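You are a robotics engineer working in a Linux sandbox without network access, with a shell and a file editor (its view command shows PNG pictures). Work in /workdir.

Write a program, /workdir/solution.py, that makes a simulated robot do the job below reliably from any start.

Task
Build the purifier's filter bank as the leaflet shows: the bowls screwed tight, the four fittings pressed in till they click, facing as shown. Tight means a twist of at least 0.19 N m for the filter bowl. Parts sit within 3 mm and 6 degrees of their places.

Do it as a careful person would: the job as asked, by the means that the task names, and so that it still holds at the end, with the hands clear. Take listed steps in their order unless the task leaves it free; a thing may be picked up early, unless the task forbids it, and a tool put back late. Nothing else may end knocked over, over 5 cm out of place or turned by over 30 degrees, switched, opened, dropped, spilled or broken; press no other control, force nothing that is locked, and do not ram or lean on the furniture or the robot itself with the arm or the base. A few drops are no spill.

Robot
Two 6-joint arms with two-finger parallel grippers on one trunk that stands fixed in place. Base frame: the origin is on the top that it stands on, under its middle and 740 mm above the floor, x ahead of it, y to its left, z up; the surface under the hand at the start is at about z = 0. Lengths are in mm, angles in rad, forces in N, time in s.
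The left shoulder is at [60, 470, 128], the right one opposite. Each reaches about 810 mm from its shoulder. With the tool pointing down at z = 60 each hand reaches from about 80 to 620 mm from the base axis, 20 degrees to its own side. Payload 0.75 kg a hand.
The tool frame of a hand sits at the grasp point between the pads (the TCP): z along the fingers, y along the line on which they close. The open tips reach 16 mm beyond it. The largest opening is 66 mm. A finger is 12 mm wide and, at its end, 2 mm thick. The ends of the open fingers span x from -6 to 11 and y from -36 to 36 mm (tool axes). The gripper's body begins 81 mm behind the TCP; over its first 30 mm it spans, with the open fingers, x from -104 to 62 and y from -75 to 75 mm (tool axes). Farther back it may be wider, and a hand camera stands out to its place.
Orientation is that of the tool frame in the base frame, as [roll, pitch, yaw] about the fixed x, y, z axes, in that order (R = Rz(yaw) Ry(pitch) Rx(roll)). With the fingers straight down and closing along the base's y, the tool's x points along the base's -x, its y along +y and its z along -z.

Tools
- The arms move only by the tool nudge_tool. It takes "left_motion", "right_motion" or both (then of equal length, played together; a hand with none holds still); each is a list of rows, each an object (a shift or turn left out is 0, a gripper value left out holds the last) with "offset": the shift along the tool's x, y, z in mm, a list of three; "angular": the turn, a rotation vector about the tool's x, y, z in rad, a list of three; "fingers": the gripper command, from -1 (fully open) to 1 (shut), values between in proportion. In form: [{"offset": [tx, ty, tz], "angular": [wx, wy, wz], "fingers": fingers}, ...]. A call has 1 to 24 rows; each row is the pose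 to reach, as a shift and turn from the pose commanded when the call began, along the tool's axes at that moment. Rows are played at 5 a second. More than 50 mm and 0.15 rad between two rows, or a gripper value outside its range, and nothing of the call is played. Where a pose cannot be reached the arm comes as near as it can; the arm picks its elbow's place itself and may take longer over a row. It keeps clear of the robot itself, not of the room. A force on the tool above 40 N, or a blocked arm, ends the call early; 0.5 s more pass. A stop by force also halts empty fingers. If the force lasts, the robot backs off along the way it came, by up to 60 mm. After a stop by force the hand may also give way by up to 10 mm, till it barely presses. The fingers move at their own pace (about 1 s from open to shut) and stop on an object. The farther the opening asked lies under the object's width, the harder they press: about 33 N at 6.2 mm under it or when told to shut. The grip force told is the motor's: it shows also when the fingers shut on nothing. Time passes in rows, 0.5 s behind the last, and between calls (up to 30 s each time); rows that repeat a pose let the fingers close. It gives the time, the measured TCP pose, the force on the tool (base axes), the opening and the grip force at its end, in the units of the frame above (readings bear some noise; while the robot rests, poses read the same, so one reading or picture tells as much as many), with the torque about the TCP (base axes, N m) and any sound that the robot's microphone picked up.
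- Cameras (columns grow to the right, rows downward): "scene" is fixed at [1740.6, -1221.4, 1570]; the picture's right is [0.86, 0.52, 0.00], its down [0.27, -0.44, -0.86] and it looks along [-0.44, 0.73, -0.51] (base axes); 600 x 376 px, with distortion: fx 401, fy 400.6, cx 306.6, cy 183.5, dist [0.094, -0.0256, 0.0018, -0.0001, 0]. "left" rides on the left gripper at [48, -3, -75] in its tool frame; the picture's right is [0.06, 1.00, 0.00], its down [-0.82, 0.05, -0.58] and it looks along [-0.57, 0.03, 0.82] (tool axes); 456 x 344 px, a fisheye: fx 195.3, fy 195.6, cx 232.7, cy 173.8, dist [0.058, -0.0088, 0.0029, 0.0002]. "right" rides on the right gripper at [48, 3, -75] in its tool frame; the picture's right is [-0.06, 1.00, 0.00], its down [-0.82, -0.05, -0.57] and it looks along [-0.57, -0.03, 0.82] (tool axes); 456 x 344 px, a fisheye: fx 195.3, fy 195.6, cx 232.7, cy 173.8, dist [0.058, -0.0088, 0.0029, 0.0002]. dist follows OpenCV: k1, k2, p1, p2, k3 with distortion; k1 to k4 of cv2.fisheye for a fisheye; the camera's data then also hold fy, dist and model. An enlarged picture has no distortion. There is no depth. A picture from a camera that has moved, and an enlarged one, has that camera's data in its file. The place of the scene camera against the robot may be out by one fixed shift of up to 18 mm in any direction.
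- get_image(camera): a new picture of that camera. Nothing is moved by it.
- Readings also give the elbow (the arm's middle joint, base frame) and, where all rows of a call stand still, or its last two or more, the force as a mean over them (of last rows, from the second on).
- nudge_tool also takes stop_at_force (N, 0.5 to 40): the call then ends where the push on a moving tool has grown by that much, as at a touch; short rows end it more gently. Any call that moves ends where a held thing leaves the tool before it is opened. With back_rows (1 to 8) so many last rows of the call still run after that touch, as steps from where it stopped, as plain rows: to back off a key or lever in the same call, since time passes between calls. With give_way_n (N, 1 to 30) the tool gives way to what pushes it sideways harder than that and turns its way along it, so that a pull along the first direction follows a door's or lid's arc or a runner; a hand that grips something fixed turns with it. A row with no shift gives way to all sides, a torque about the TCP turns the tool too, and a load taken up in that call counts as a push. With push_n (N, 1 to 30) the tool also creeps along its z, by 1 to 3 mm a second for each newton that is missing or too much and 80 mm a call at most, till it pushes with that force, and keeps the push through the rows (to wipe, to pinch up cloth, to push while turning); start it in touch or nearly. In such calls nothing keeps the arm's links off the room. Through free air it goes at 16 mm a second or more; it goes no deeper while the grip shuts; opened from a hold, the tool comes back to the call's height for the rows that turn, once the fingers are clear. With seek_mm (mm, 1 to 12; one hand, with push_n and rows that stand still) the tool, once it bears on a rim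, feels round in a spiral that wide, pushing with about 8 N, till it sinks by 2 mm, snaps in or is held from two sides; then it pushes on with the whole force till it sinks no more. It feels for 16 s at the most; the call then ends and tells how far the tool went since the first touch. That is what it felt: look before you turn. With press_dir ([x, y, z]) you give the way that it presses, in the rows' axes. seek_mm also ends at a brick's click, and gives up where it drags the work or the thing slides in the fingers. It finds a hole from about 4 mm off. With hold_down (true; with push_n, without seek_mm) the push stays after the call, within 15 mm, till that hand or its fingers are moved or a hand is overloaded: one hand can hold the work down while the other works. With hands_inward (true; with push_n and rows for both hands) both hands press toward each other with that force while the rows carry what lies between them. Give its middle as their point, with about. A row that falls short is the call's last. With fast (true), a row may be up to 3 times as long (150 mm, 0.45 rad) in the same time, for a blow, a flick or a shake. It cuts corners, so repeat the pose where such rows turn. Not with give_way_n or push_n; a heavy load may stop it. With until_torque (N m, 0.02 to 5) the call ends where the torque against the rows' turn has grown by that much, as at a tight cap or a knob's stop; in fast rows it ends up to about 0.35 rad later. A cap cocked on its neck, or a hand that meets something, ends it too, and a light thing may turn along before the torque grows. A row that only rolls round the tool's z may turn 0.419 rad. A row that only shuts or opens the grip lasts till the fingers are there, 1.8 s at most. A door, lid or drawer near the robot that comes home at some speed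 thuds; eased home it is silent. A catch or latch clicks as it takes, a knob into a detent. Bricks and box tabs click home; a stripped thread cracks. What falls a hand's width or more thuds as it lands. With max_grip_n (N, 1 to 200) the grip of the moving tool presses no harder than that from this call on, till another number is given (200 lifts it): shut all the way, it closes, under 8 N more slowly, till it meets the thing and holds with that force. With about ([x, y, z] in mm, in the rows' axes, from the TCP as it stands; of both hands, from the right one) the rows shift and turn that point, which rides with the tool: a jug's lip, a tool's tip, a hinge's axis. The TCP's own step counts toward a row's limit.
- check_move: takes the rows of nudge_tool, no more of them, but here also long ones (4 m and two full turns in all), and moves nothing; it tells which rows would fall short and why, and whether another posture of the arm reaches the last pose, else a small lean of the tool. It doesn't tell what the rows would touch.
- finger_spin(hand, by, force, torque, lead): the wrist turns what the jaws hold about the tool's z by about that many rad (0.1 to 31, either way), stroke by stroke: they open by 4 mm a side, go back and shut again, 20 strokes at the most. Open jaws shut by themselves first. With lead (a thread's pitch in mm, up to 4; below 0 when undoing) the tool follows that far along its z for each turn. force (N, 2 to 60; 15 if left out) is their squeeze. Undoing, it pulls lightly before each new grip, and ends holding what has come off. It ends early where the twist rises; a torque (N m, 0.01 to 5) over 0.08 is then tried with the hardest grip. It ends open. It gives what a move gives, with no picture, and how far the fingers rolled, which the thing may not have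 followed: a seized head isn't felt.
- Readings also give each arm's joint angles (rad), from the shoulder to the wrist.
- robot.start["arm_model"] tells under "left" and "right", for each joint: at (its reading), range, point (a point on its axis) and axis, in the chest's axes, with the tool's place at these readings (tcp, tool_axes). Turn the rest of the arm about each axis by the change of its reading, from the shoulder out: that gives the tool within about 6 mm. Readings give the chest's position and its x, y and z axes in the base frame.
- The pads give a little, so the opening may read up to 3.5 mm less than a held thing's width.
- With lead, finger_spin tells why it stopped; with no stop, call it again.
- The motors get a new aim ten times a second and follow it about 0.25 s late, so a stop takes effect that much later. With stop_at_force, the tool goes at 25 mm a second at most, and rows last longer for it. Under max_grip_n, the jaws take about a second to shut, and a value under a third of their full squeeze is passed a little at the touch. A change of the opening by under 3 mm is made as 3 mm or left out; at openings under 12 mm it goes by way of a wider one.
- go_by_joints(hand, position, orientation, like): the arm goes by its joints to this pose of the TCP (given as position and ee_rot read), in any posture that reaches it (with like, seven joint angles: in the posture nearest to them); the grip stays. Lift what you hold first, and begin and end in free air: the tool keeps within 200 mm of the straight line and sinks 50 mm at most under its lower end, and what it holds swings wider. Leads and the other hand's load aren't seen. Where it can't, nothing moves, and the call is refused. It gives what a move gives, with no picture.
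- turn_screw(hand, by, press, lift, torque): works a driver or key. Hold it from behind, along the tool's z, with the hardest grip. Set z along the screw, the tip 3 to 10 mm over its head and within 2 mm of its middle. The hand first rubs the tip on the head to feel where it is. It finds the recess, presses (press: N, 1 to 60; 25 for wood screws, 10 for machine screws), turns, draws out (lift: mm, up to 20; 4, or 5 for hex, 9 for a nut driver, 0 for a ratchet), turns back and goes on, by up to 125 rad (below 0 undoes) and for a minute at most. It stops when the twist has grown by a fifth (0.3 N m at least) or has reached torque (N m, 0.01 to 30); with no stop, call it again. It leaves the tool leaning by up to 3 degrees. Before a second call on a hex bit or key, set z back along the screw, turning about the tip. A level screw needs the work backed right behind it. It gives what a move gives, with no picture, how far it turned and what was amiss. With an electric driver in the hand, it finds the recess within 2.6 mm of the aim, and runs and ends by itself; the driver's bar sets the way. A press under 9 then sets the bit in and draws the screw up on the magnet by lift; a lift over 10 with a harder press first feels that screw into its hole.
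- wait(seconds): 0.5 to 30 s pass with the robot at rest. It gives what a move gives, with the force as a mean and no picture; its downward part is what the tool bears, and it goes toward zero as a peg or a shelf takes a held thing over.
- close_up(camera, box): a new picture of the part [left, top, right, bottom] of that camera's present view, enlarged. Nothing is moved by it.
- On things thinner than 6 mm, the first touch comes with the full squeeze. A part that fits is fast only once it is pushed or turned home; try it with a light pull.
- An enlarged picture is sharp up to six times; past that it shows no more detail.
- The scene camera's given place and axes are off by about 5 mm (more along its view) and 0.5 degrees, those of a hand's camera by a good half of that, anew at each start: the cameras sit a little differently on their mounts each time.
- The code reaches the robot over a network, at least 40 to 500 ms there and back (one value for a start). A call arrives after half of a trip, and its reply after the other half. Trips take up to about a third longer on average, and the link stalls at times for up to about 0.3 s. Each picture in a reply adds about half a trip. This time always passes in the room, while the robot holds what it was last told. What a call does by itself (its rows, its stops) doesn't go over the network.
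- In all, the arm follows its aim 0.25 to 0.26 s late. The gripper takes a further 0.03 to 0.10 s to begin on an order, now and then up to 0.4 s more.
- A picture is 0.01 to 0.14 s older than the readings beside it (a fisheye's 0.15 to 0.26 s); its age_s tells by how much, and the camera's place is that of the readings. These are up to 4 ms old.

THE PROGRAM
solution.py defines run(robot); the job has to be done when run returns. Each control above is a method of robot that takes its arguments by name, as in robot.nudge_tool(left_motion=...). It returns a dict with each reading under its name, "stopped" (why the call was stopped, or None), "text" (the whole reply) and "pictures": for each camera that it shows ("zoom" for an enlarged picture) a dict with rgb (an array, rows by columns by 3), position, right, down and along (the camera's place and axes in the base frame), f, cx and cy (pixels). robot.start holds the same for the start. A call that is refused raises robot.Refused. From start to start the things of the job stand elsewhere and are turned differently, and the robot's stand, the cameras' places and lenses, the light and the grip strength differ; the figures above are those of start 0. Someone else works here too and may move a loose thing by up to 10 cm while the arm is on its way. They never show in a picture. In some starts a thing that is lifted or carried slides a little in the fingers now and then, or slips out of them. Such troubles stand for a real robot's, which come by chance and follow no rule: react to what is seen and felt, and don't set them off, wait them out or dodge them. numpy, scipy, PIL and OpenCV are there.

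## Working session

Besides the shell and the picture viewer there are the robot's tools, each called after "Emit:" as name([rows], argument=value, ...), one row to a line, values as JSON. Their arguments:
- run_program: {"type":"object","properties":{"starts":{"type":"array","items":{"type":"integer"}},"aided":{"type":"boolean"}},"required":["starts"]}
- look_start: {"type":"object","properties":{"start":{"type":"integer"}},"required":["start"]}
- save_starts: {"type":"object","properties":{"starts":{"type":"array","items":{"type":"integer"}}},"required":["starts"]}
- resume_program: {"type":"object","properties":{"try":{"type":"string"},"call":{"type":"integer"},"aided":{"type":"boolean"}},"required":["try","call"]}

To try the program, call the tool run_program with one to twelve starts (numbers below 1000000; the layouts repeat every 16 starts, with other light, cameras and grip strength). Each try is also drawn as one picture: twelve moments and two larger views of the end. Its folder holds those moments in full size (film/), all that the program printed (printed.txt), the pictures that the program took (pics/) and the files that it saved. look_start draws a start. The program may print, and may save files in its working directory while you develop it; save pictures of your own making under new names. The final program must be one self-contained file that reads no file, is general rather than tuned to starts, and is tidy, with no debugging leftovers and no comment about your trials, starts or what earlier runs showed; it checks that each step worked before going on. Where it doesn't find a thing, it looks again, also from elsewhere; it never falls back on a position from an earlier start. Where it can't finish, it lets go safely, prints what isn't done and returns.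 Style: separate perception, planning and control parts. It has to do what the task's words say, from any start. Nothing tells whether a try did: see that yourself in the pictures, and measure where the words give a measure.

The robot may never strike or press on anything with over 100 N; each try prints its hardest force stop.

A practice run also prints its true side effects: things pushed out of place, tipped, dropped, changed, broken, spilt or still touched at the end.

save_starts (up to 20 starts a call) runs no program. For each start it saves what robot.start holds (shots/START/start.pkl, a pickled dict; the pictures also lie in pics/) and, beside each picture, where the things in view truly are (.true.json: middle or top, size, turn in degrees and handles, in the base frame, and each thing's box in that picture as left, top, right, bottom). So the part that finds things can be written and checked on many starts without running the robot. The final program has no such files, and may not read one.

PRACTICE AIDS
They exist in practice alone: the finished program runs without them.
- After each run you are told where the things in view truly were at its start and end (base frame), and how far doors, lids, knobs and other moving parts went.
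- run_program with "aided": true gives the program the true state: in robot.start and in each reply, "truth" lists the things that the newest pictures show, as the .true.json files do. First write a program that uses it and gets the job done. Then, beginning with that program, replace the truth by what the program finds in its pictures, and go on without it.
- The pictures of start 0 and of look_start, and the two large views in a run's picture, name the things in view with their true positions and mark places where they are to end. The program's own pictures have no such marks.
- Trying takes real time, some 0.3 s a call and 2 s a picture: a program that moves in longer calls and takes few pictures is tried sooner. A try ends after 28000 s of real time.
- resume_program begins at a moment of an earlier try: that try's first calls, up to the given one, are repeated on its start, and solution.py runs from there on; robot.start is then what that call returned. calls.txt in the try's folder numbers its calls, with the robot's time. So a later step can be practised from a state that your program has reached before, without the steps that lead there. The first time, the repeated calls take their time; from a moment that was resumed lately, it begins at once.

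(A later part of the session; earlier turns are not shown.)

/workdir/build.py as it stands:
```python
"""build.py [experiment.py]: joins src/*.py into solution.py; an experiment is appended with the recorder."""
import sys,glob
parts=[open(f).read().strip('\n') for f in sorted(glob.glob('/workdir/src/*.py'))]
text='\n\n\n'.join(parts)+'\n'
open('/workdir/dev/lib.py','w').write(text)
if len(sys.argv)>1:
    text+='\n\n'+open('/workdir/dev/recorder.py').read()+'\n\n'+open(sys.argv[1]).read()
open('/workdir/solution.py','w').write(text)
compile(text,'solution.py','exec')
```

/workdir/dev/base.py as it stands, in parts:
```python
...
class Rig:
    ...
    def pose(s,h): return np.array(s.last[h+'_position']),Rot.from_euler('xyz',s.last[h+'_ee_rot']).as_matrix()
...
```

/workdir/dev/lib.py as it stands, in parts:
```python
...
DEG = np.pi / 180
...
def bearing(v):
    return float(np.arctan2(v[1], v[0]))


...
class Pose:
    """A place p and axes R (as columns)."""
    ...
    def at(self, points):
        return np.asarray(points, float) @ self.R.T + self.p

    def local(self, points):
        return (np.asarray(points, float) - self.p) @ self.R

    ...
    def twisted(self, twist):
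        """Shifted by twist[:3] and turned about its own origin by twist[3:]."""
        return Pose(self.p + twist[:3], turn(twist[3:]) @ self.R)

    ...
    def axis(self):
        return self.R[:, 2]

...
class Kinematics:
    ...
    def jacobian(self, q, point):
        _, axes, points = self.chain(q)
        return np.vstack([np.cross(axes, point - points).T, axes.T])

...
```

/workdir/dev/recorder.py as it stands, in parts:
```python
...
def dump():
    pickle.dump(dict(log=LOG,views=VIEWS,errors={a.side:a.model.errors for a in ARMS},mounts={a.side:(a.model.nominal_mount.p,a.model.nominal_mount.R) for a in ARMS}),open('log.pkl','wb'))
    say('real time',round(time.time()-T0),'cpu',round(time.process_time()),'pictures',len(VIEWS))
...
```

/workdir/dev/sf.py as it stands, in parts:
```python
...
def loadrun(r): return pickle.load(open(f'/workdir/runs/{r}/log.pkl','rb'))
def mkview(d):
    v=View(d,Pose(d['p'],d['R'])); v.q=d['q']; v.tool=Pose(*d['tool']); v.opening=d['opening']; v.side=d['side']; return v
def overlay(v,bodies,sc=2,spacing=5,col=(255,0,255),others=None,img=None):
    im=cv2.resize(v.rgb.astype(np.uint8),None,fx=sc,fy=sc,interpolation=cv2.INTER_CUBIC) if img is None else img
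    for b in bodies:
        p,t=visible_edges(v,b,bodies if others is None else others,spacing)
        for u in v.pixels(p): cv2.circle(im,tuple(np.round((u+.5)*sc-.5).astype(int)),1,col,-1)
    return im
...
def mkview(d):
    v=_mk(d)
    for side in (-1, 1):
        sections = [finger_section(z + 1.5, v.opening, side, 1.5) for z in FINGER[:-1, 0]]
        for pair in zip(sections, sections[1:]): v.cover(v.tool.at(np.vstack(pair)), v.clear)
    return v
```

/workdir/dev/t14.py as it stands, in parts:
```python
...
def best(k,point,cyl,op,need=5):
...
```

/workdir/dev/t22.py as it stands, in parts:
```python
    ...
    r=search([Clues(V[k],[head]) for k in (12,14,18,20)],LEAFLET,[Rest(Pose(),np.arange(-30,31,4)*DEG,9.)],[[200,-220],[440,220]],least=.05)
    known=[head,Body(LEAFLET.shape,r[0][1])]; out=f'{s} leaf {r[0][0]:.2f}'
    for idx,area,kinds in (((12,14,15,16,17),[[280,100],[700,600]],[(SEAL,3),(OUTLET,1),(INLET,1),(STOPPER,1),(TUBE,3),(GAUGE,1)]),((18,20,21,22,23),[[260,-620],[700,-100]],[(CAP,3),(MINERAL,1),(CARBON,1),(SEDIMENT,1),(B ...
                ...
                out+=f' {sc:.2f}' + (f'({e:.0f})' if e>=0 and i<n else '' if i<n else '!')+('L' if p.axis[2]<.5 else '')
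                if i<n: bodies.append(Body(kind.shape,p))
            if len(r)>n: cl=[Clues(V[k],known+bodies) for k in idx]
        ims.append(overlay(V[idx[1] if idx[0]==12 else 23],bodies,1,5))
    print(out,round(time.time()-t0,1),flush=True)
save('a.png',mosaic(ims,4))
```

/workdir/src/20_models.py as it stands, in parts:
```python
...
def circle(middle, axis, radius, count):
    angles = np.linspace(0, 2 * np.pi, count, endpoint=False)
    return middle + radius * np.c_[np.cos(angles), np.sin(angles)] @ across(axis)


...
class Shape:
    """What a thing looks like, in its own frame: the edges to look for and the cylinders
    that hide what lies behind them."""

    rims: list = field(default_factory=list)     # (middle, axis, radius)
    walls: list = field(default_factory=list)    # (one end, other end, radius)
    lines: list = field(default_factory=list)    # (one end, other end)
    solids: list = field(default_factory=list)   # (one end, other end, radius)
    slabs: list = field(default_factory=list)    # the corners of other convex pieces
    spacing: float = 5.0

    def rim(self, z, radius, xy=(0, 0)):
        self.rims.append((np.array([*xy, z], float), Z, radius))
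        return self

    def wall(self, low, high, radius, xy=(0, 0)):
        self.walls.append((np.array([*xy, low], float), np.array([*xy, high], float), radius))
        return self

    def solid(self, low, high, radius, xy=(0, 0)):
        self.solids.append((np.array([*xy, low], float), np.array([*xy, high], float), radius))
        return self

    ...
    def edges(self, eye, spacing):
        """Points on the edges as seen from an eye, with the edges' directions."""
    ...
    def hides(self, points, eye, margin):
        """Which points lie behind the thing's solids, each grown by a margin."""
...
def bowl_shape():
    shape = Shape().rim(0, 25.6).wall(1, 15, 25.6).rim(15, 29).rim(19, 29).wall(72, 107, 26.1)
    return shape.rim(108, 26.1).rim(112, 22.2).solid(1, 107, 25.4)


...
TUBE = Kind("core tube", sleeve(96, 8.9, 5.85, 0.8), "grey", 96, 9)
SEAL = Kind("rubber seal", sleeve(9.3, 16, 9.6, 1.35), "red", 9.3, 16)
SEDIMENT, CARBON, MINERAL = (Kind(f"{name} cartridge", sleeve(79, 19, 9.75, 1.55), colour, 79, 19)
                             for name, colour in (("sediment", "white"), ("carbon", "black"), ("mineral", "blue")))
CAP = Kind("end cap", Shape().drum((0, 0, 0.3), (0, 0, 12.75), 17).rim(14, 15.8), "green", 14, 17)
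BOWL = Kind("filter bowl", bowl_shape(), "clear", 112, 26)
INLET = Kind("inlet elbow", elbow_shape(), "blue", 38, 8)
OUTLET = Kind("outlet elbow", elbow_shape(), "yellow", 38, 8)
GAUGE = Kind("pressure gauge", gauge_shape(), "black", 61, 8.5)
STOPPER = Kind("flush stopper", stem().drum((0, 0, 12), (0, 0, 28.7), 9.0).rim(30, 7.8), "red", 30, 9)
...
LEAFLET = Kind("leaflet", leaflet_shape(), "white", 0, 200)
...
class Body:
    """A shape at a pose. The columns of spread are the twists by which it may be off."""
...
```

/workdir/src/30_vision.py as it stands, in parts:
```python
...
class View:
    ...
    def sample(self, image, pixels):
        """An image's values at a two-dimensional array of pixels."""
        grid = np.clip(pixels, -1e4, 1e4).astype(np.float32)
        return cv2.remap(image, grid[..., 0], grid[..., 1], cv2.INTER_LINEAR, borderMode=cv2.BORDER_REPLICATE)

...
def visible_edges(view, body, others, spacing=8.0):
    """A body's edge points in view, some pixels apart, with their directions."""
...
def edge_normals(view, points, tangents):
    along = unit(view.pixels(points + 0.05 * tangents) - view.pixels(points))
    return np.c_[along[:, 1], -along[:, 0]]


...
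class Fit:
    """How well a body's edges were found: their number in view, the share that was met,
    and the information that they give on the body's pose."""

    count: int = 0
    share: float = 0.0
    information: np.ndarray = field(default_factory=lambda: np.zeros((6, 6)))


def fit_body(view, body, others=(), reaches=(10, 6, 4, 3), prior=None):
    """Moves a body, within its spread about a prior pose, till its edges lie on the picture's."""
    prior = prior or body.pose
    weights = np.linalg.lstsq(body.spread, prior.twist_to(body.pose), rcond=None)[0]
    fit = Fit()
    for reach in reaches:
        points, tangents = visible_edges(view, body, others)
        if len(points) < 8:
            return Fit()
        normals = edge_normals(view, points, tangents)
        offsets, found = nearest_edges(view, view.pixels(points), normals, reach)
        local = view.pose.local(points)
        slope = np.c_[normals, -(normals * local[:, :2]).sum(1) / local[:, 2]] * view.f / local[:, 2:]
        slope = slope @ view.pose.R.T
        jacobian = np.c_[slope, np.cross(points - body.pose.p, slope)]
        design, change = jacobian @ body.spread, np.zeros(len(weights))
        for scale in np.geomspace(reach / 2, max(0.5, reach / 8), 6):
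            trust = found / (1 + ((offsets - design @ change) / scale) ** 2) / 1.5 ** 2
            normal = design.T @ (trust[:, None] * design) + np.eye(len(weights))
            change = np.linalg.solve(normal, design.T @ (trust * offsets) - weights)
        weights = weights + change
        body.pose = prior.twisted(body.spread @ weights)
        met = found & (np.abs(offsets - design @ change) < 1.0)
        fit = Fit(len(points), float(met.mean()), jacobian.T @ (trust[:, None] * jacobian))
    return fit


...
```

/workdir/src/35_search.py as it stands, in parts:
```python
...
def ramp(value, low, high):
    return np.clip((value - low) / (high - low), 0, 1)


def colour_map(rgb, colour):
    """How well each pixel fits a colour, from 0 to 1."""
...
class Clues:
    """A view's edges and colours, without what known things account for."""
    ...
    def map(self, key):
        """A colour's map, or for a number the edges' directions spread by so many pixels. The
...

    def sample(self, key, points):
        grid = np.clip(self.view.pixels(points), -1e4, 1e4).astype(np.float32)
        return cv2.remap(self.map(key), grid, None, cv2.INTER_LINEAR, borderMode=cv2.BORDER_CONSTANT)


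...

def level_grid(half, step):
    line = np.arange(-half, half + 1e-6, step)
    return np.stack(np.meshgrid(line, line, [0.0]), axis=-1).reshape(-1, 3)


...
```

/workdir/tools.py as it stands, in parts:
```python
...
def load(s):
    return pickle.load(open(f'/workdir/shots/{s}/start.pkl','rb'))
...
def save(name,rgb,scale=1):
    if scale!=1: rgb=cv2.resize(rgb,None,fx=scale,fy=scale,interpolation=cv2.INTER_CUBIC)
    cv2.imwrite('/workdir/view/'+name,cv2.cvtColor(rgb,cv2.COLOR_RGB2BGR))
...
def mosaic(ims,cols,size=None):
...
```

View /workdir/view/a.png

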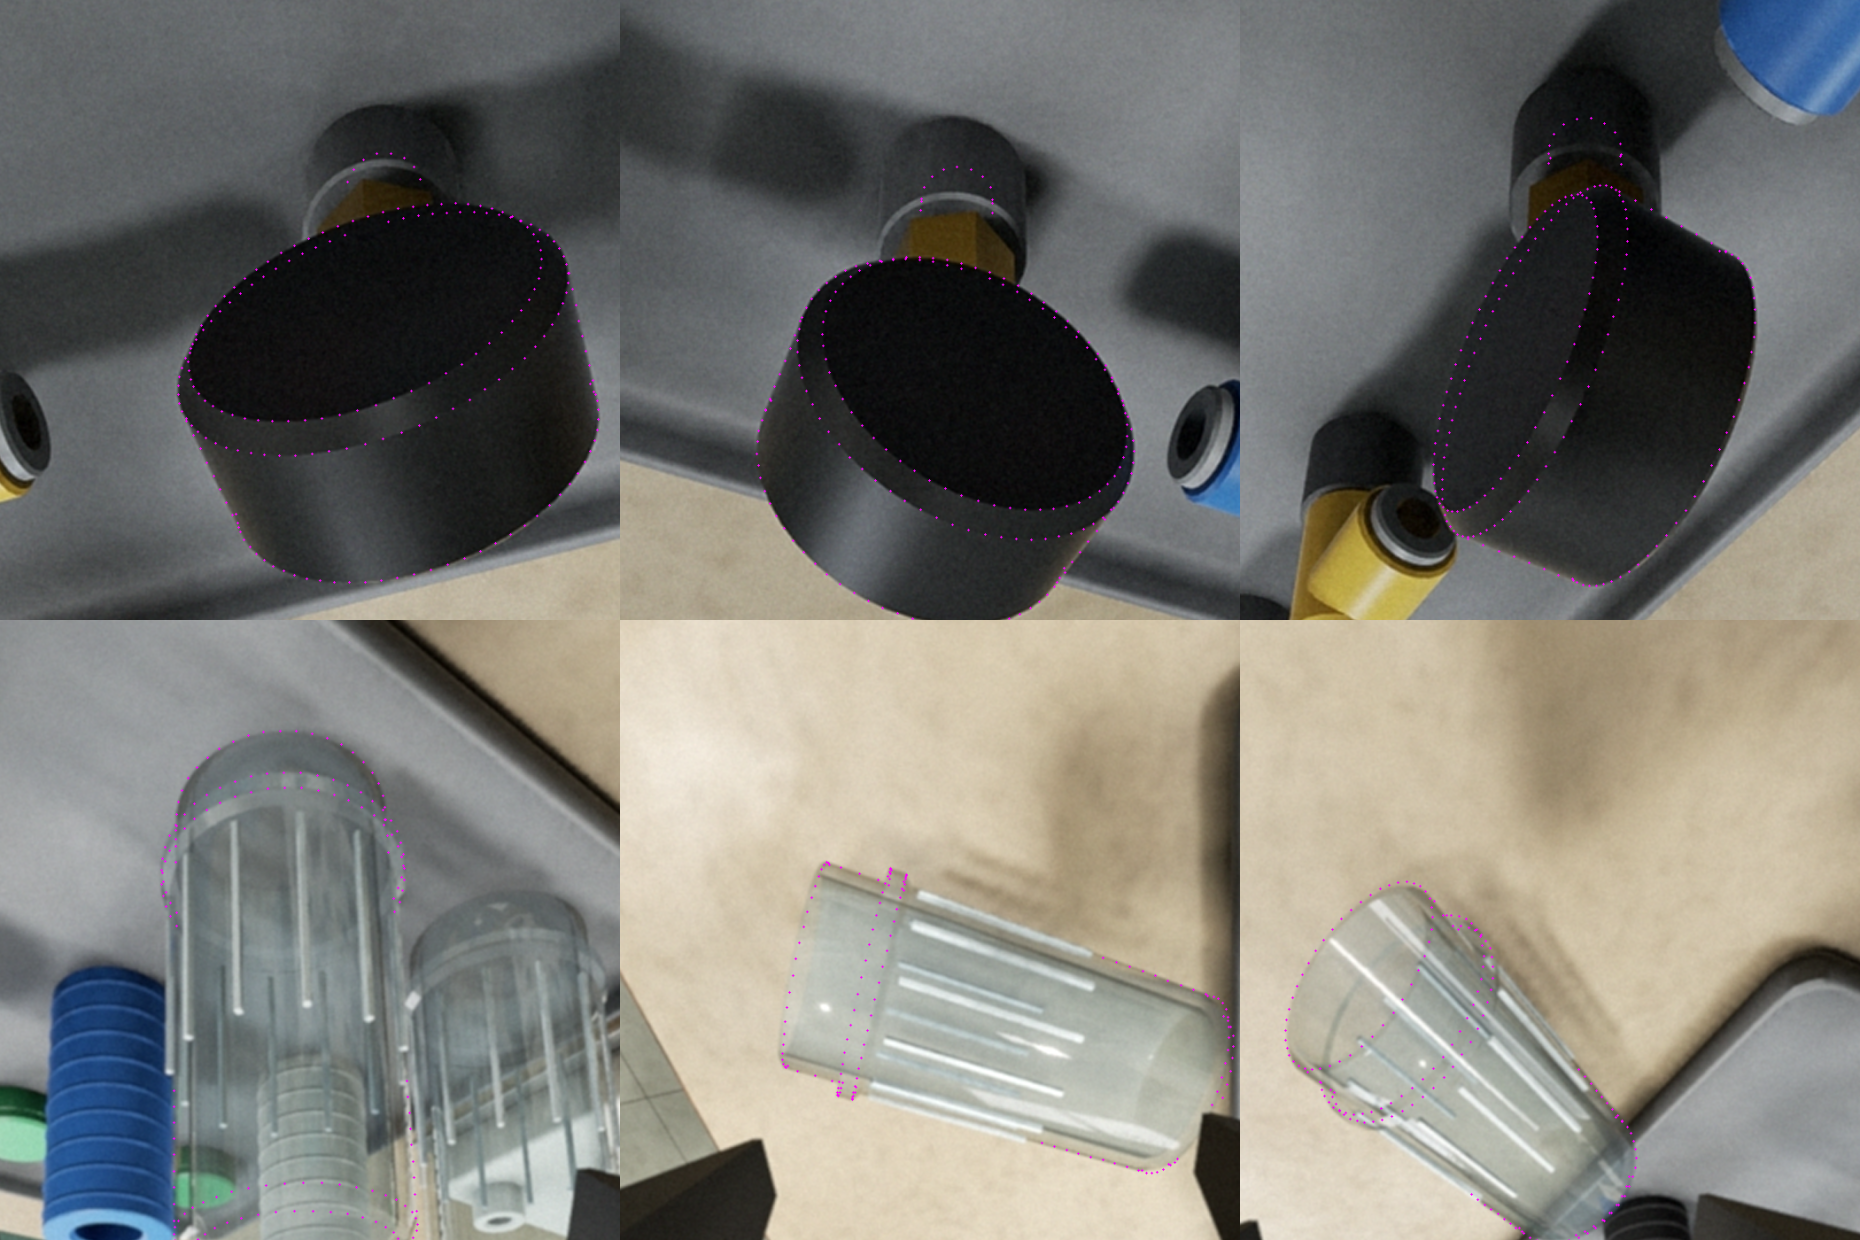

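```bash
cd /workdir && python3 - <<'EOF'
p='/workdir/src/20_models.py'; s=open(p).read()
s=s.replace('''    spacing: float = 5.0

''','''    grain: list = field(default_factory=list)    # points among ribs that run along z
    spacing: float = 5.0

''')
s=s.replace('''    return shape.rim(108, 26.1).rim(112, 22.2).solid(1, 107, 25.4)''','''    shape.grain = [point for z in (27, 40, 53, 66) for point in circle(Z * z, Z, 22, 7)]
    return shape.rim(108, 26.1).rim(112, 22.2).solid(1, 107, 25.4)''')
open(p,'w').write(s)
p='/workdir/src/35_search.py'; s=open(p).read()
a=s.index('    def sample(self, key, points):'); b=s.index('def level_grid')
s=s[:a]+'''    def sample(self, key, pixels):
        grid = np.clip(pixels, -1e4, 1e4).astype(np.float32)
        return cv2.remap(self.map(key), grid, None, cv2.INTER_LINEAR, borderMode=cv2.BORDER_CONSTANT)

    def support(self, pixels, normals, spread):
        """For each row of pixels: the shares that lie on edges with these normals, and that count."""
        found = self.sample(float(np.clip(np.round(2 * spread) / 2, 1.5, 16)), pixels)
        x, y = normals.T
        return np.array([found[..., 0] * (x * x - y * y) + found[..., 1] * 2 * x * y, found[..., 2]]).mean(2)

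    def support_at(self, points, tangents, shifts, blur):
        spread = blur * self.view.f / np.linalg.norm(points.mean(0) - self.view.pose.p)
        normals = edge_normals(self.view, points, tangents)
        return self.support(self.view.pixels(points + shifts[:, None]), normals, spread)


def match(clues, kind, pose, shifts, blur):
    """How well a kind of thing, at a pose moved by each of some shifts, fits all views."""
    shape = kind.shape
    paint = pose.at(shape.paint) + shifts[:, None]
    samples = [clue.sample(kind.colour, clue.view.pixels(paint)).mean(1) for clue in clues]
    coloured, seen = np.sum(samples, axis=0).T
    score = ramp(coloured / (seen + 0.05), 0.2, 0.75)
    if score.max() < 0.2:
        return 0 * score
    clues = [clue for clue, sample in zip(clues, samples) if sample[:, 1].max() > 0]
    if shape.grain:
        met, seen = sum(clue.support_at(pose.at(shape.grain), pose.axis, shifts, 4.0) for clue in clues)
        score *= ramp(met / (seen + 0.2), 0.15, 0.7)
    total = 0
    for clue in clues:
        eye = pose.local(clue.view.pose.p)
        points, tangents = shape.edges(eye, shape.spacing)
        keep = ~shape.hides(points, eye, -0.25)
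        total = total + clue.support_at(pose.at(points[keep]), tangents[keep] @ pose.R.T, shifts, blur)
    return score * total[0] / (total[1] + 0.4)


'''+s[b:]
s+='''

def locate(view, body, others=()):
    """Tries a body all over its spread, and leaves it where its edges fit the picture best."""
    prior = body.pose
    points, tangents = visible_edges(view, body, others)
    if len(points) < 8:
        return Fit()
    pixels, normals = view.pixels(points), edge_normals(view, points, tangents)
    moves = np.array([(view.pixels(points + 0.01 * (twist[:3] + np.cross(twist[3:], points - prior.p))) - pixels)
                      / 0.01 for twist in body.spread.T])
    _, sizes, ways = np.linalg.svd((moves * normals).sum(2).T / np.sqrt(len(points)), full_matrices=False)
    sizes, ways = sizes[:3], ways[:3]
    step = 1.5
    while np.prod(2 * np.floor(3 * sizes / step) + 1) > 9000:
        step *= 1.15
    lines = [np.arange(-count, count + 1) * step / size for size, count in zip(sizes, np.floor(3 * sizes / step))]
    weights = np.stack(np.meshgrid(*lines), axis=-1).reshape(-1, len(sizes)) @ ways
    weights = weights[np.linalg.norm(weights, axis=1) < 3.3]
    met, seen = Clues(view).support(pixels + np.tensordot(weights, moves, 1), normals, 1.2 * step)
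    scores = met / (seen + 0.2) - 0.006 * (weights ** 2).sum(1)
    starts = [np.zeros(len(moves))]
    for _ in range(4):
        starts.append(weights[scores.argmax()])
        scores[np.linalg.norm((weights - starts[-1]) @ ways.T * sizes, axis=1) < 3 * step] = -9
    results = []
    for start in starts:
        body.pose = prior.twisted(body.spread @ start)
        fit = fit_body(view, body, others, (int(3 * step + 4), 6, 4, 3, 3), prior)
        results.append((fit.share * min(1, fit.count / len(points)) - 0.004 * fit.surprise, fit, body.pose))
    _, fit, body.pose = max(results, key=lambda result: result[0])
    return fit
'''
open(p,'w').write(s)
p='/workdir/src/30_vision.py'; s=open(p).read()
s=s.replace('''    """How well a body's edges were found: their number in view, the share that was met,
    and the information that they give on the body's pose."""

    count: int = 0
    share: float = 0.0
''','''    """How well a body's edges were found: their number in view, the share that was met, the
    squared distance gone in units of the spread, and the information that they give on the pose."""

    count: int = 0
    share: float = 0.0
    surprise: float = 0.0
''')
s=s.replace('''        met = found & (np.abs(offsets - design @ change) < 1.0)
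        fit = Fit(len(points), float(met.mean()), jacobian.T @ (trust[:, None] * jacobian))''','''        met = found & (np.abs(offsets - design @ change) < np.clip(0.2 * view.f / local[:, 2], 1.0, 1.6))
        fit = Fit(len(points), float(met.mean()), weights @ weights, jacobian.T @ (trust[:, None] * jacobian))''')
open(p,'w').write(s)
EOF
python3 build.py; cd dev
python3 - <<'EOF'
s=open('t22.py').read()
s=s.replace("known=[head,Body(LEAFLET.shape,r[0][1])];","known=[head,Body(LEAFLET.shape,r[0][1])]; W=dict(head=(hp,hR),leaflet=(r[0][1].p,r[0][1].R),parts=[]);")
s=s.replace("if i<n: bodies.append(Body(kind.shape,p))","""if i<n: bodies.append(Body(kind.shape,p)); W['parts'].append((kind.name,p.p,p.R))
                if i<n and p.axis[2]<.5: out+=f"[{bearing(p.axis)/DEG:.0f} vs {[t['yaw'] for t in T if t['tilt']>45]}]\"""")
s=s.replace("    print(out,","    pickle.dump(W,open(f'/workdir/dev/world{s}.pkl','wb'))\n    print(out,")
s=s.replace("save('a.png',mosaic(ims,4))","save(f'a{starts[0]}.png',mosaic(ims,4))")
open('t22.py','w').write(s)
EOF
export OMP_NUM_THREADS=1 OPENBLAS_NUM_THREADS=1; (python3 t22.py 0 1 2 3 5 6 > o1.txt &  python3 t22.py 7 9 11 13 14 15 > o2.txt; wait); cat o1.txt o2.txt | sed 's/([0-9]*)//g'
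```

```text
0 leaf 0.57 |rubb 0.80 0.80 0.74 |outl 0.26 0.13! |inle 0.38 |flus 0.49 |core 0.62 0.61 0.59 0.22! |pres 0.45 0.15! |end  0.60 0.59 0.58 |mine 0.57 |carb 0.64 |sedi 0.57 0.17! |filt 0.29L[59 vs [58.0]] 0.26 0.18 28.6
1 leaf 0.57 |rubb 0.82 0.80 0.79 |outl 0.39 0.14! |inle 0.33 |flus 0.58 |core 0.67 0.65 0.65 0.28! |pres 0.44 0.14! |end  0.61 0.59 0.56 |mine 0.64 |carb 0.71 0.14! |sedi 0.67 0.16! |filt 0.29L[49 vs [48.0]] 0.19 0.18 28.2
2 leaf 0.61 |rubb 0.80 0.80 0.74 |outl 0.35 |inle 0.30 |flus 0.59 |core 0.66 0.59 0.58 0.24! |pres 0.46 0.18! |end  0.62 0.59 0.56 |mine 0.67 |carb 0.70 0.10! |sedi 0.68 0.10! |filt 0.20 0.20 0.14L[-91 vs []] 0.16! 31.9
3 leaf 0.57 |rubb 0.74 0.73 0.72 |outl 0.26 0.22! |inle 0.38 |flus 0.50 |core 0.64 0.58 0.56 0.17! |pres 0.43 0.10! |end  0.65 0.61 0.59 |mine 0.69 |carb 0.69 |sedi 0.61 0.16! |filt 0.19 0.17 0.14 27.8
5 leaf 0.55 |rubb 0.79 0.79 0.76 |outl 0.23 0.13! |inle 0.31 |flus 0.54 |core 0.69 0.62 0.59 0.18! |pres 0.47 |end  0.72 0.60 0.57 |mine 0.71 |carb 0.72 0.18! |sedi 0.68 0.24! |filt 0.29 0.22 0.24 26.1
6 leaf 0.59 |rubb 0.79 0.75 0.73 |outl 0.27 |inle 0.30 |flus 0.55 |core 0.70 0.65 0.62 0.26! |pres 0.44 0.15! |end  0.63 0.63 0.60 |mine 0.73 |carb 0.71 |sedi 0.70 0.12! |filt 0.24 0.21 0.20 25.8
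7 leaf 0.59 |rubb 0.81 0.80 0.76 |outl 0.28 0.16! |inle 0.27 |flus 0.53 |core 0.69 0.69 0.63 0.19! |pres 0.44 0.12! |end  0.67 0.61 0.59 |mine 0.75 |carb 0.77 |sedi 0.55 0.32! |filt 0.32L[150 vs [-110.0]] 0.27 0.21 27.3
9 leaf 0.54 |rubb 0.79 0.78 0.74 |outl 0.34 |inle 0.33 |flus 0.53 |core 0.71 0.70 0.63 0.18! |pres 0.49 0.23! |end  0.66 0.60 0.54 |mine 0.74 |carb 0.81 0.11! |sedi 0.71 0.16! |filt 0.40L[-176 vs [-176.0]] 0.21 0.13 25.8
11 leaf 0.59 |rubb 0.82 0.81 0.80 |outl 0.32 0.12! |inle 0.37 |flus 0.59 |core 0.68 0.65 0.50 0.25! |pres 0.40 0.13! |end  0.76 0.76 0.72 |mine 0.78 |carb 0.79 0.12! |sedi 0.75 0.23! |filt 0.30 0.28L[-180 vs [-179.0]] 0.24 30.6
13 leaf 0.58 |rubb 0.75 0.74 0.70 |outl 0.24 |inle 0.24 |flus 0.50 |core 0.69 0.62 0.58 0.21! |pres 0.44 0.16! |end  0.63 0.61 0.57 |mine 0.69 |carb 0.78 |sedi 0.67 0.15! |filt 0.34L[180 vs [179.0]] 0.22 0.21 28.4
14 leaf 0.62 |rubb 0.84 0.82 0.76 |outl 0.22 0.18! |inle 0.36 |flus 0.54 |core 0.61 0.60 0.58 0.28! |pres 0.51 0.15! |end  0.71 0.70 0.69 |mine 0.80 |carb 0.78 |sedi 0.76 0.19! |filt 0.38 0.36L[-29 vs [-29.0]] 0.28 26.8
15 leaf 0.58 |rubb 0.78 0.78 0.78 |outl 0.19 |inle 0.33 |flus 0.53 |core 0.71 0.68 0.68 0.25! |pres 0.43 0.13! |end  0.65 0.64 0.56 |mine 0.75 |carb 0.79 0.11! |sedi 0.56 0.24! |filt 0.37L[145 vs [-135.0]] 0.29 0.23 27.1
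```

```bash
cd /workdir && sed -i 's/score \*= ramp(met \/ (seen + 0.2), 0.15, 0.7)/score *= ramp(met \/ (seen + 0.2), 0.0, 0.35)/' src/35_search.py && python3 build.py && cat > dev/t26.py <<'EOF'
from sf import *
ims=[]
for s in (3,7,15):
    d=loadrun(f'012_start{s}'); V=[mkview(x) for x in d['views']]; W=pickle.load(open(f'world{s}.pkl','rb'))
    K={k.name:k for k in (TUBE,SEAL,SEDIMENT,CARBON,MINERAL,CAP,BOWL,INLET,OUTLET,GAUGE,STOPPER)}
    B=[Body(K[n].shape,Pose(p,R)) for n,p,R in W['parts']]
    ims.append(overlay(V[15],B,1,5)); ims.append(np.dstack([colour_map(V[15].rgb,'yellow')*255]*3).astype(np.uint8)); ims.append(np.dstack([colour_map(V[14].rgb,'yellow')*255]*3).astype(np.uint8)); ims.append(overlay(V[23],B,1,5))
save('a.png',mosaic(ims,4))
EOF
cd dev; python3 t26.py
```

```text
(no output)
```

View /workdir/view/a.png

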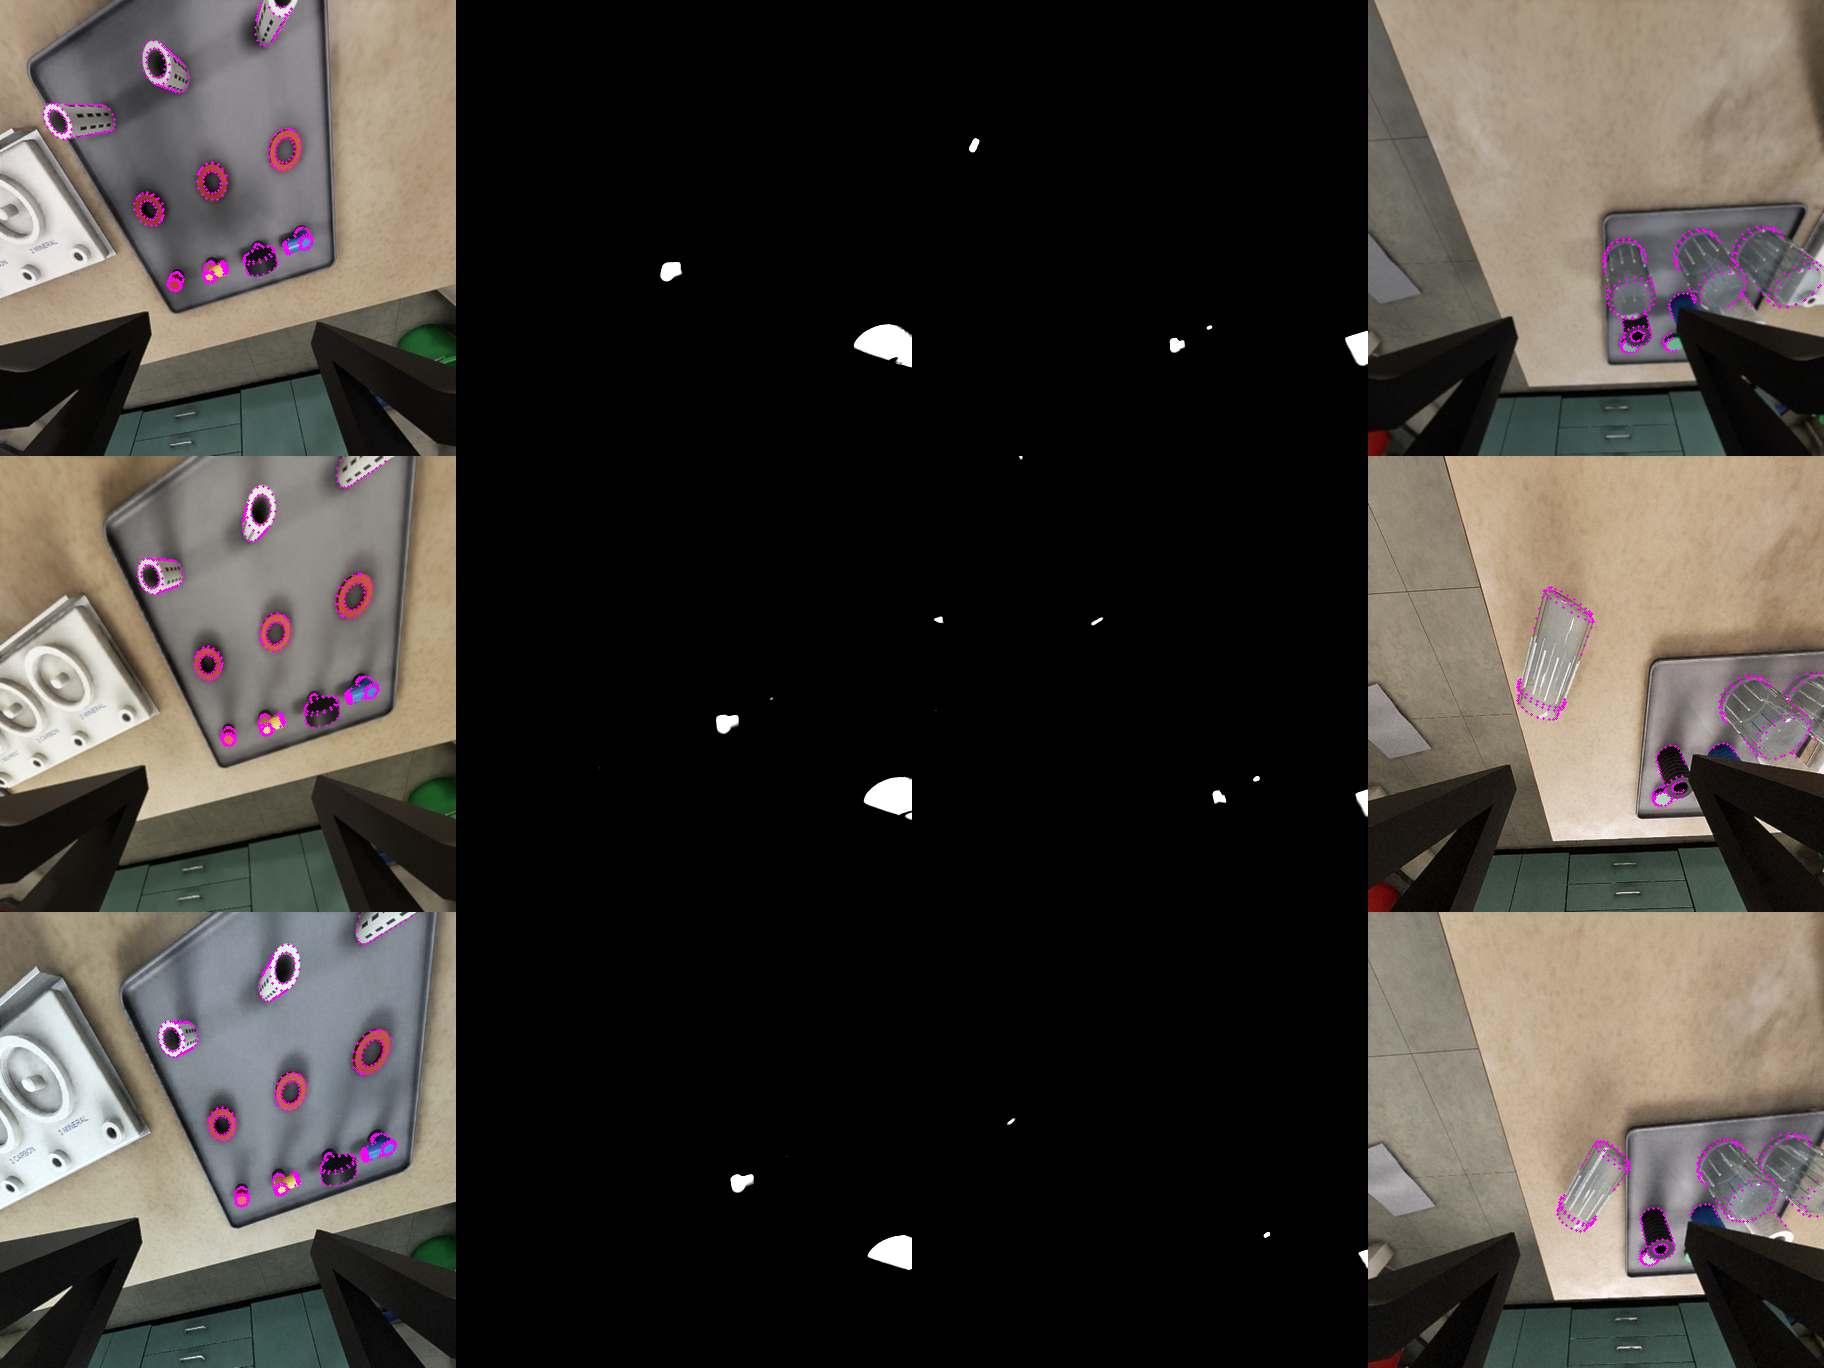

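```bash
cd /workdir
sed -n '/^def screw/,/^@recorded/p' dev/e6.py | head -60; grep -n "def " dev/e6.py; sed -n '88,140p' runs/011_start14/out.txt | cut -c1-230
```

```text
1:def aimed(arm,target,heading,lean,roll,dist):
7:def calib(link,L,R):
30:def corners(body,grow=2):
33:def near(link,name,p):
37:def show(link,cam,name):
40:def tool_at(point,heading,lean,pad):
42:def pick(arm,kind,p,gz,pad,lean,heading=None,yaw=0,others=(),force=None,width=None):
56:def see(arm,kind,hold,head,seat,others=()):
65:def put(arm,kind,hold,head,xy,z_entry,z_end,heading,others=(),high=150,yaw=None,forces=(4,8,14),tube=None):
66:    def goal(h,hold,z):
79:    def rep(tag):
96:def release(arm,op,back=40):
100:def resync(arm):
102:def seek(arm,F,w=5):
106:def put2(arm,kind,hold,head,xy,z_entry,z_end,heading,others=(),high=150,yaw=None,F=10,tube=None,own=False,bias=(0,0)):
107:    def goal(h,hold,z):
119:    def rep(tag):
137:def release2(arm,op,back=40):
141:def run(robot):
148:    def photo(arm,hd,name):
151:    def home(arm,sg): arm.move(arm.tool.shifted(Z*max(0,200-arm.tool.p[2])),speed=200,free=False); arm.travel(Pose([350,sg*330,260],tool_axes(-sg*.4,0.2)))
171:    def rep(tag):
174:    def goal(z,hd):
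[148] filter bowl seen [ 384.38 -258.92    4.84] 0.0 196 0.64
[151] at grasp [0.05 0.84 0.5 ]
[152] gripped 52.9 33.2 [ 0.55  0.75 -0.01]
[155] in hand [-0.48 -0.79 -0.38  0.25 -0.39 -0.24] 136 0.65 head [1.87 0.   0.17 0.02 0.01 0.44] 146 0.22
[156] hover foot [  0.73   1.47 125.92] tilt [0.28 0.42] F [-1.4, -3.2, -1.4] op 52.9 t 275.1
[157] hover foot [  0.61   0.4  126.6 ] tilt [0.13 0.25] F [3.1, 4.8, 1.1] op 52.9 t 276.1
[158] try foot [ -0.24   0.42 121.6 ] tilt [0.36 0.19] F [6.4, 7.4, 2.7] op 52.9 t 277.1
[159] down foot [ 0.61 -0.33 49.37] tilt [0.05 0.17] F [0.2, 1.6, 1.9] op 52.9 t 279.1
[160] in hand [ 0.09 -0.02  0.86 -0.1   0.22  0.07] 167 0.56 head [ 0.94 -0.44  0.28 -0.   -0.03  1.23] 173 0.18
[161] in hand [ 0.09  0.01  0.81 -0.13  0.23  0.09] 167 0.57 head [ 0.79 -0.13  0.29  0.01 -0.01  1.03] 173 0.2
[162] in foot [ 0.37 -0.09 41.6 ] tilt [0.01 0.3 ] yaw 16 F [3.7, 6.8, 0.7] [-0.02, 0.11, -0.02] op 52.9
[163] in foot [ 2.98  3.78 40.72] tilt [-0.92 -1.01] yaw 17 F [-0.5, -0.3, 16.3] [-0.37, 0.05, 0.03] op 52.9
[163] start foot [ 2.98  3.78 40.72] tilt [-0.92 -1.01] yaw 17 F [-0.5, -0.3, 16.3] [-0.37, 0.05, 0.03] op 52.9
[164] turn foot [ 3.92 -0.17 41.8 ] tilt [-0.29 -0.56] yaw -38 F [-1.1, -5.6, 1.1] [0.18, -0.19, 0.14] op 52.8
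[167] TRUTH [('filter head', [411.0, -44.0, 24.0], 91.0, 0, [0.0, 47.0]), ('filter bowl', [395.0, -29.0, 98.0], 54.0, 5, [39.0, 157.0])]
[170] start foot [ 0.57 -0.02 41.79] tilt [-0.    0.05] yaw 71 F [-1.7, -3.7, 0.0] [-0.08, 0.07, 0.0] op 53.8
[171] turn foot [ 2.95 -5.25 40.77] tilt [0.03 0.47] yaw -38 F [-2.8, -9.6, -0.3] [-0.15, -0.04, 0.15] op 52.5
[174] TRUTH [('filter head', [387.0, -34.0, 24.0], 83.0, 0, [0.0, 47.0]), ('filter bowl', [384.0, -37.0, 97.0], -49.0, 3, [39.0, 155.0])]
[177] start foot [ 0.36  0.48 41.68] tilt [-0.15 -0.04] yaw 71 F [3.1, 3.6, -0.6] [0.03, 0.01, -0.02] op 50.8
[178] turn foot [ 3.66 -6.31 42.17] tilt [-0.07  0.59] yaw -38 F [-3.5, -9.6, 1.2] [-0.18, 0.05, 0.15] op 49.3
[181] TRUTH [('filter head', [380.0, -23.0, 24.0], 79.0, 0, [0.0, 47.0]), ('filter bowl', [363.0, -34.0, 99.0], -149.0, 11, [37.0, 162.0])]
[184] start foot [ 0.75  0.77 42.88] tilt [ 0.03 -0.12] yaw 71 F [-2.6, -2.7, -0.9] [0.01, 0.01, 0.04] op 0.0
[185] turn foot [-1.72  0.47 38.75] tilt [ 0.29 -0.05] yaw -38 F [-2.9, -6.6, -2.0] [0.16, -0.05, 0.06] op 0.0
[188] TRUTH [('filter head', [380.0, -23.0, 24.0], 79.0, 0, [0.0, 47.0]), ('filter bowl', [279.0, -74.0, 53.0], -8.0, 85, [16.0, 90.0])]
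[191] start foot [ 0.4  -0.27 38.51] tilt [0.08 0.18] yaw 71 F [-2.2, -1.5, 0.3] [-0.01, 0.07, 0.0] op 0.0
[192] turn foot [-1.83  0.37 35.45] tilt [ 0.35 -0.06] yaw -38 F [-4.0, -6.4, -2.0] [0.13, 0.0, 0.05] op 0.0
[195] TRUTH [('filter head', [380.0, -23.0, 24.0], 79.0, 0, [0.0, 47.0]), ('filter bowl', [279.0, -74.0, 53.0], -8.0, 85, [16.0, 90.0])]
[198] start foot [ 0.09  0.45 35.59] tilt [-0.03 -0.08] yaw 71 F [-2.4, -2.2, -0.1] [-0.02, 0.05, 0.03] op 0.0
[199] turn foot [-1.14 -0.01 32.24] tilt [ 0.21 -0.2 ] yaw -38 F [-4.0, -7.2, -2.2] [0.14, -0.03, 0.03] op 0.0
[202] TRUTH [('filter head', [380.0, -23.0, 24.0], 79.0, 0, [0.0, 47.0]), ('filter bowl', [279.0, -74.0, 53.0], -8.0, 85, [16.0, 90.0])]
[205] start foot [-0.    0.27 32.21] tilt [0.12 0.01] yaw 71 F [-1.6, -3.6, -0.3] [0.02, 0.04, 0.03] op 0.0
[206] turn foot [ 1.43  0.95 30.27] tilt [ 0.16 -0.24] yaw 53 F [6.2, 6.8, 1.1] [-0.07, 0.13, 0.02] op 0.0
[207] turn foot [ 0.86  0.46 28.7 ] tilt [0.09 0.01] yaw 34 F [5.5, 6.7, 0.5] [-0.1, 0.11, -0.02] op 0.0
[208] turn foot [ 1.14  0.3  27.28] tilt [-0.02 -0.05] yaw 16 F [2.5, 5.1, 0.0] [-0.03, 0.02, 0.04] op 0.0
[209] turn foot [ 0.45 -0.11 24.48] tilt [-0.03  0.02] yaw -2 F [-3.1, -3.3, -1.6] [0.08, -0.04, 0.04] op 0.0
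[210] turn foot [-0.48  1.02 21.08] tilt [ 0.08 -0.31] yaw -20 F [-2.3, -6.2, -1.0] [0.14, -0.07, 0.08] op 0.0
[211] turn foot [-0.66  0.29 18.27] tilt [-0.06  0.  ] yaw -38 F [-3.3, -6.0, -0.9] [0.11, -0.02, 0.05] op 0.0
[214] TRUTH [('filter head', [380.0, -23.0, 24.0], 79.0, 0, [0.0, 47.0]), ('filter bowl', [279.0, -74.0, 53.0], -8.0, 85, [16.0, 90.0])]
[217] start foot [ 1.11 -0.5  18.62] tilt [-0.17  0.12] yaw 71 F [1.4, 0.3, 0.1] [-0.12, 0.09, 0.03] op 0.0
[218] turn foot [ 1.39  0.38 16.9 ] tilt [-0.29  0.04] yaw 53 F [5.2, 5.0, 0.8] [-0.09, 0.12, 0.02] op 0.0
[219] turn foot [ 0.79  0.06 15.81] tilt [-0.09 -0.03] yaw 35 F [4.3, 4.7, 0.0] [-0.03, 0.11, 0.01] op 0.0
[220] turn foot [ 0.57  0.48 14.29] tilt [-0.17 -0.07] yaw 17 F [2.9, 3.4, -0.8] [-0.01, 0.01, 0.0] op 0.0
[221] turn foot [ 0.    0.08 11.58] tilt [-0.18 -0.07] yaw -2 F [-3.6, -5.2, -0.6] [0.14, -0.03, 0.05] op 0.0
[222] turn foot [-0.1   0.94  8.8 ] tilt [-0.06 -0.17] yaw -20 F [-3.6, -5.5, -1.4] [0.04, 0.01, 0.01] op 0.0
[223] turn foot [-0.19  0.91  5.74] tilt [-0.01 -0.49] yaw -38 F [-3.8, -6.5, -1.0] [0.14, -0.05, 0.05] op 0.0
[226] TRUTH [('filter head', [380.0, -23.0, 24.0], 79.0, 0, [0.0, 47.0]), ('filter bowl', [279.0, -74.0, 53.0], -8.0, 85, [16.0, 90.0])]
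[229] start foot [0.07 0.66 6.23] tilt [-0.   -0.16] yaw 71 F [-2.8, -2.9, -0.4] [0.02, -0.01, -0.04] op 0.0
[230] turn foot [1.   1.62 4.21] tilt [ 0.16 -0.43] yaw 53 F [5.7, 5.1, 0.4] [-0.08, 0.15, 0.05] op 0.0
[231] turn foot [0.9  1.07 2.03] tilt [ 0.07 -0.11] yaw 35 F [4.8, 5.3, 0.2] [-0.1, 0.15, 0.01] op 0.0
[232] turn foot [0.58 1.04 0.5 ] tilt [ 0.18 -0.24] yaw 16 F [3.3, 5.8, 0.5] [-0.1, 0.15, 0.03] op 0.0
[233] turn foot [-0.28  0.53 -3.59] tilt [ 0.45 -0.03] yaw -2 F [-3.9, -5.8, -0.2] [0.13, -0.04, 0.04] op 0.0
[234] turn foot [-0.71  0.86 -7.58] tilt [ 0.35 -0.2 ] yaw -20 F [-3.0, -5.5, -1.4] [0.18, -0.02, 0.03] op 0.0
[235] turn foot [ -1.14   1.   -11.3 ] tilt [ 0.32 -0.15] yaw -38 F [-2.9, -6.3, -1.5] [0.13, -0.01, 0.08] op 0.0
```

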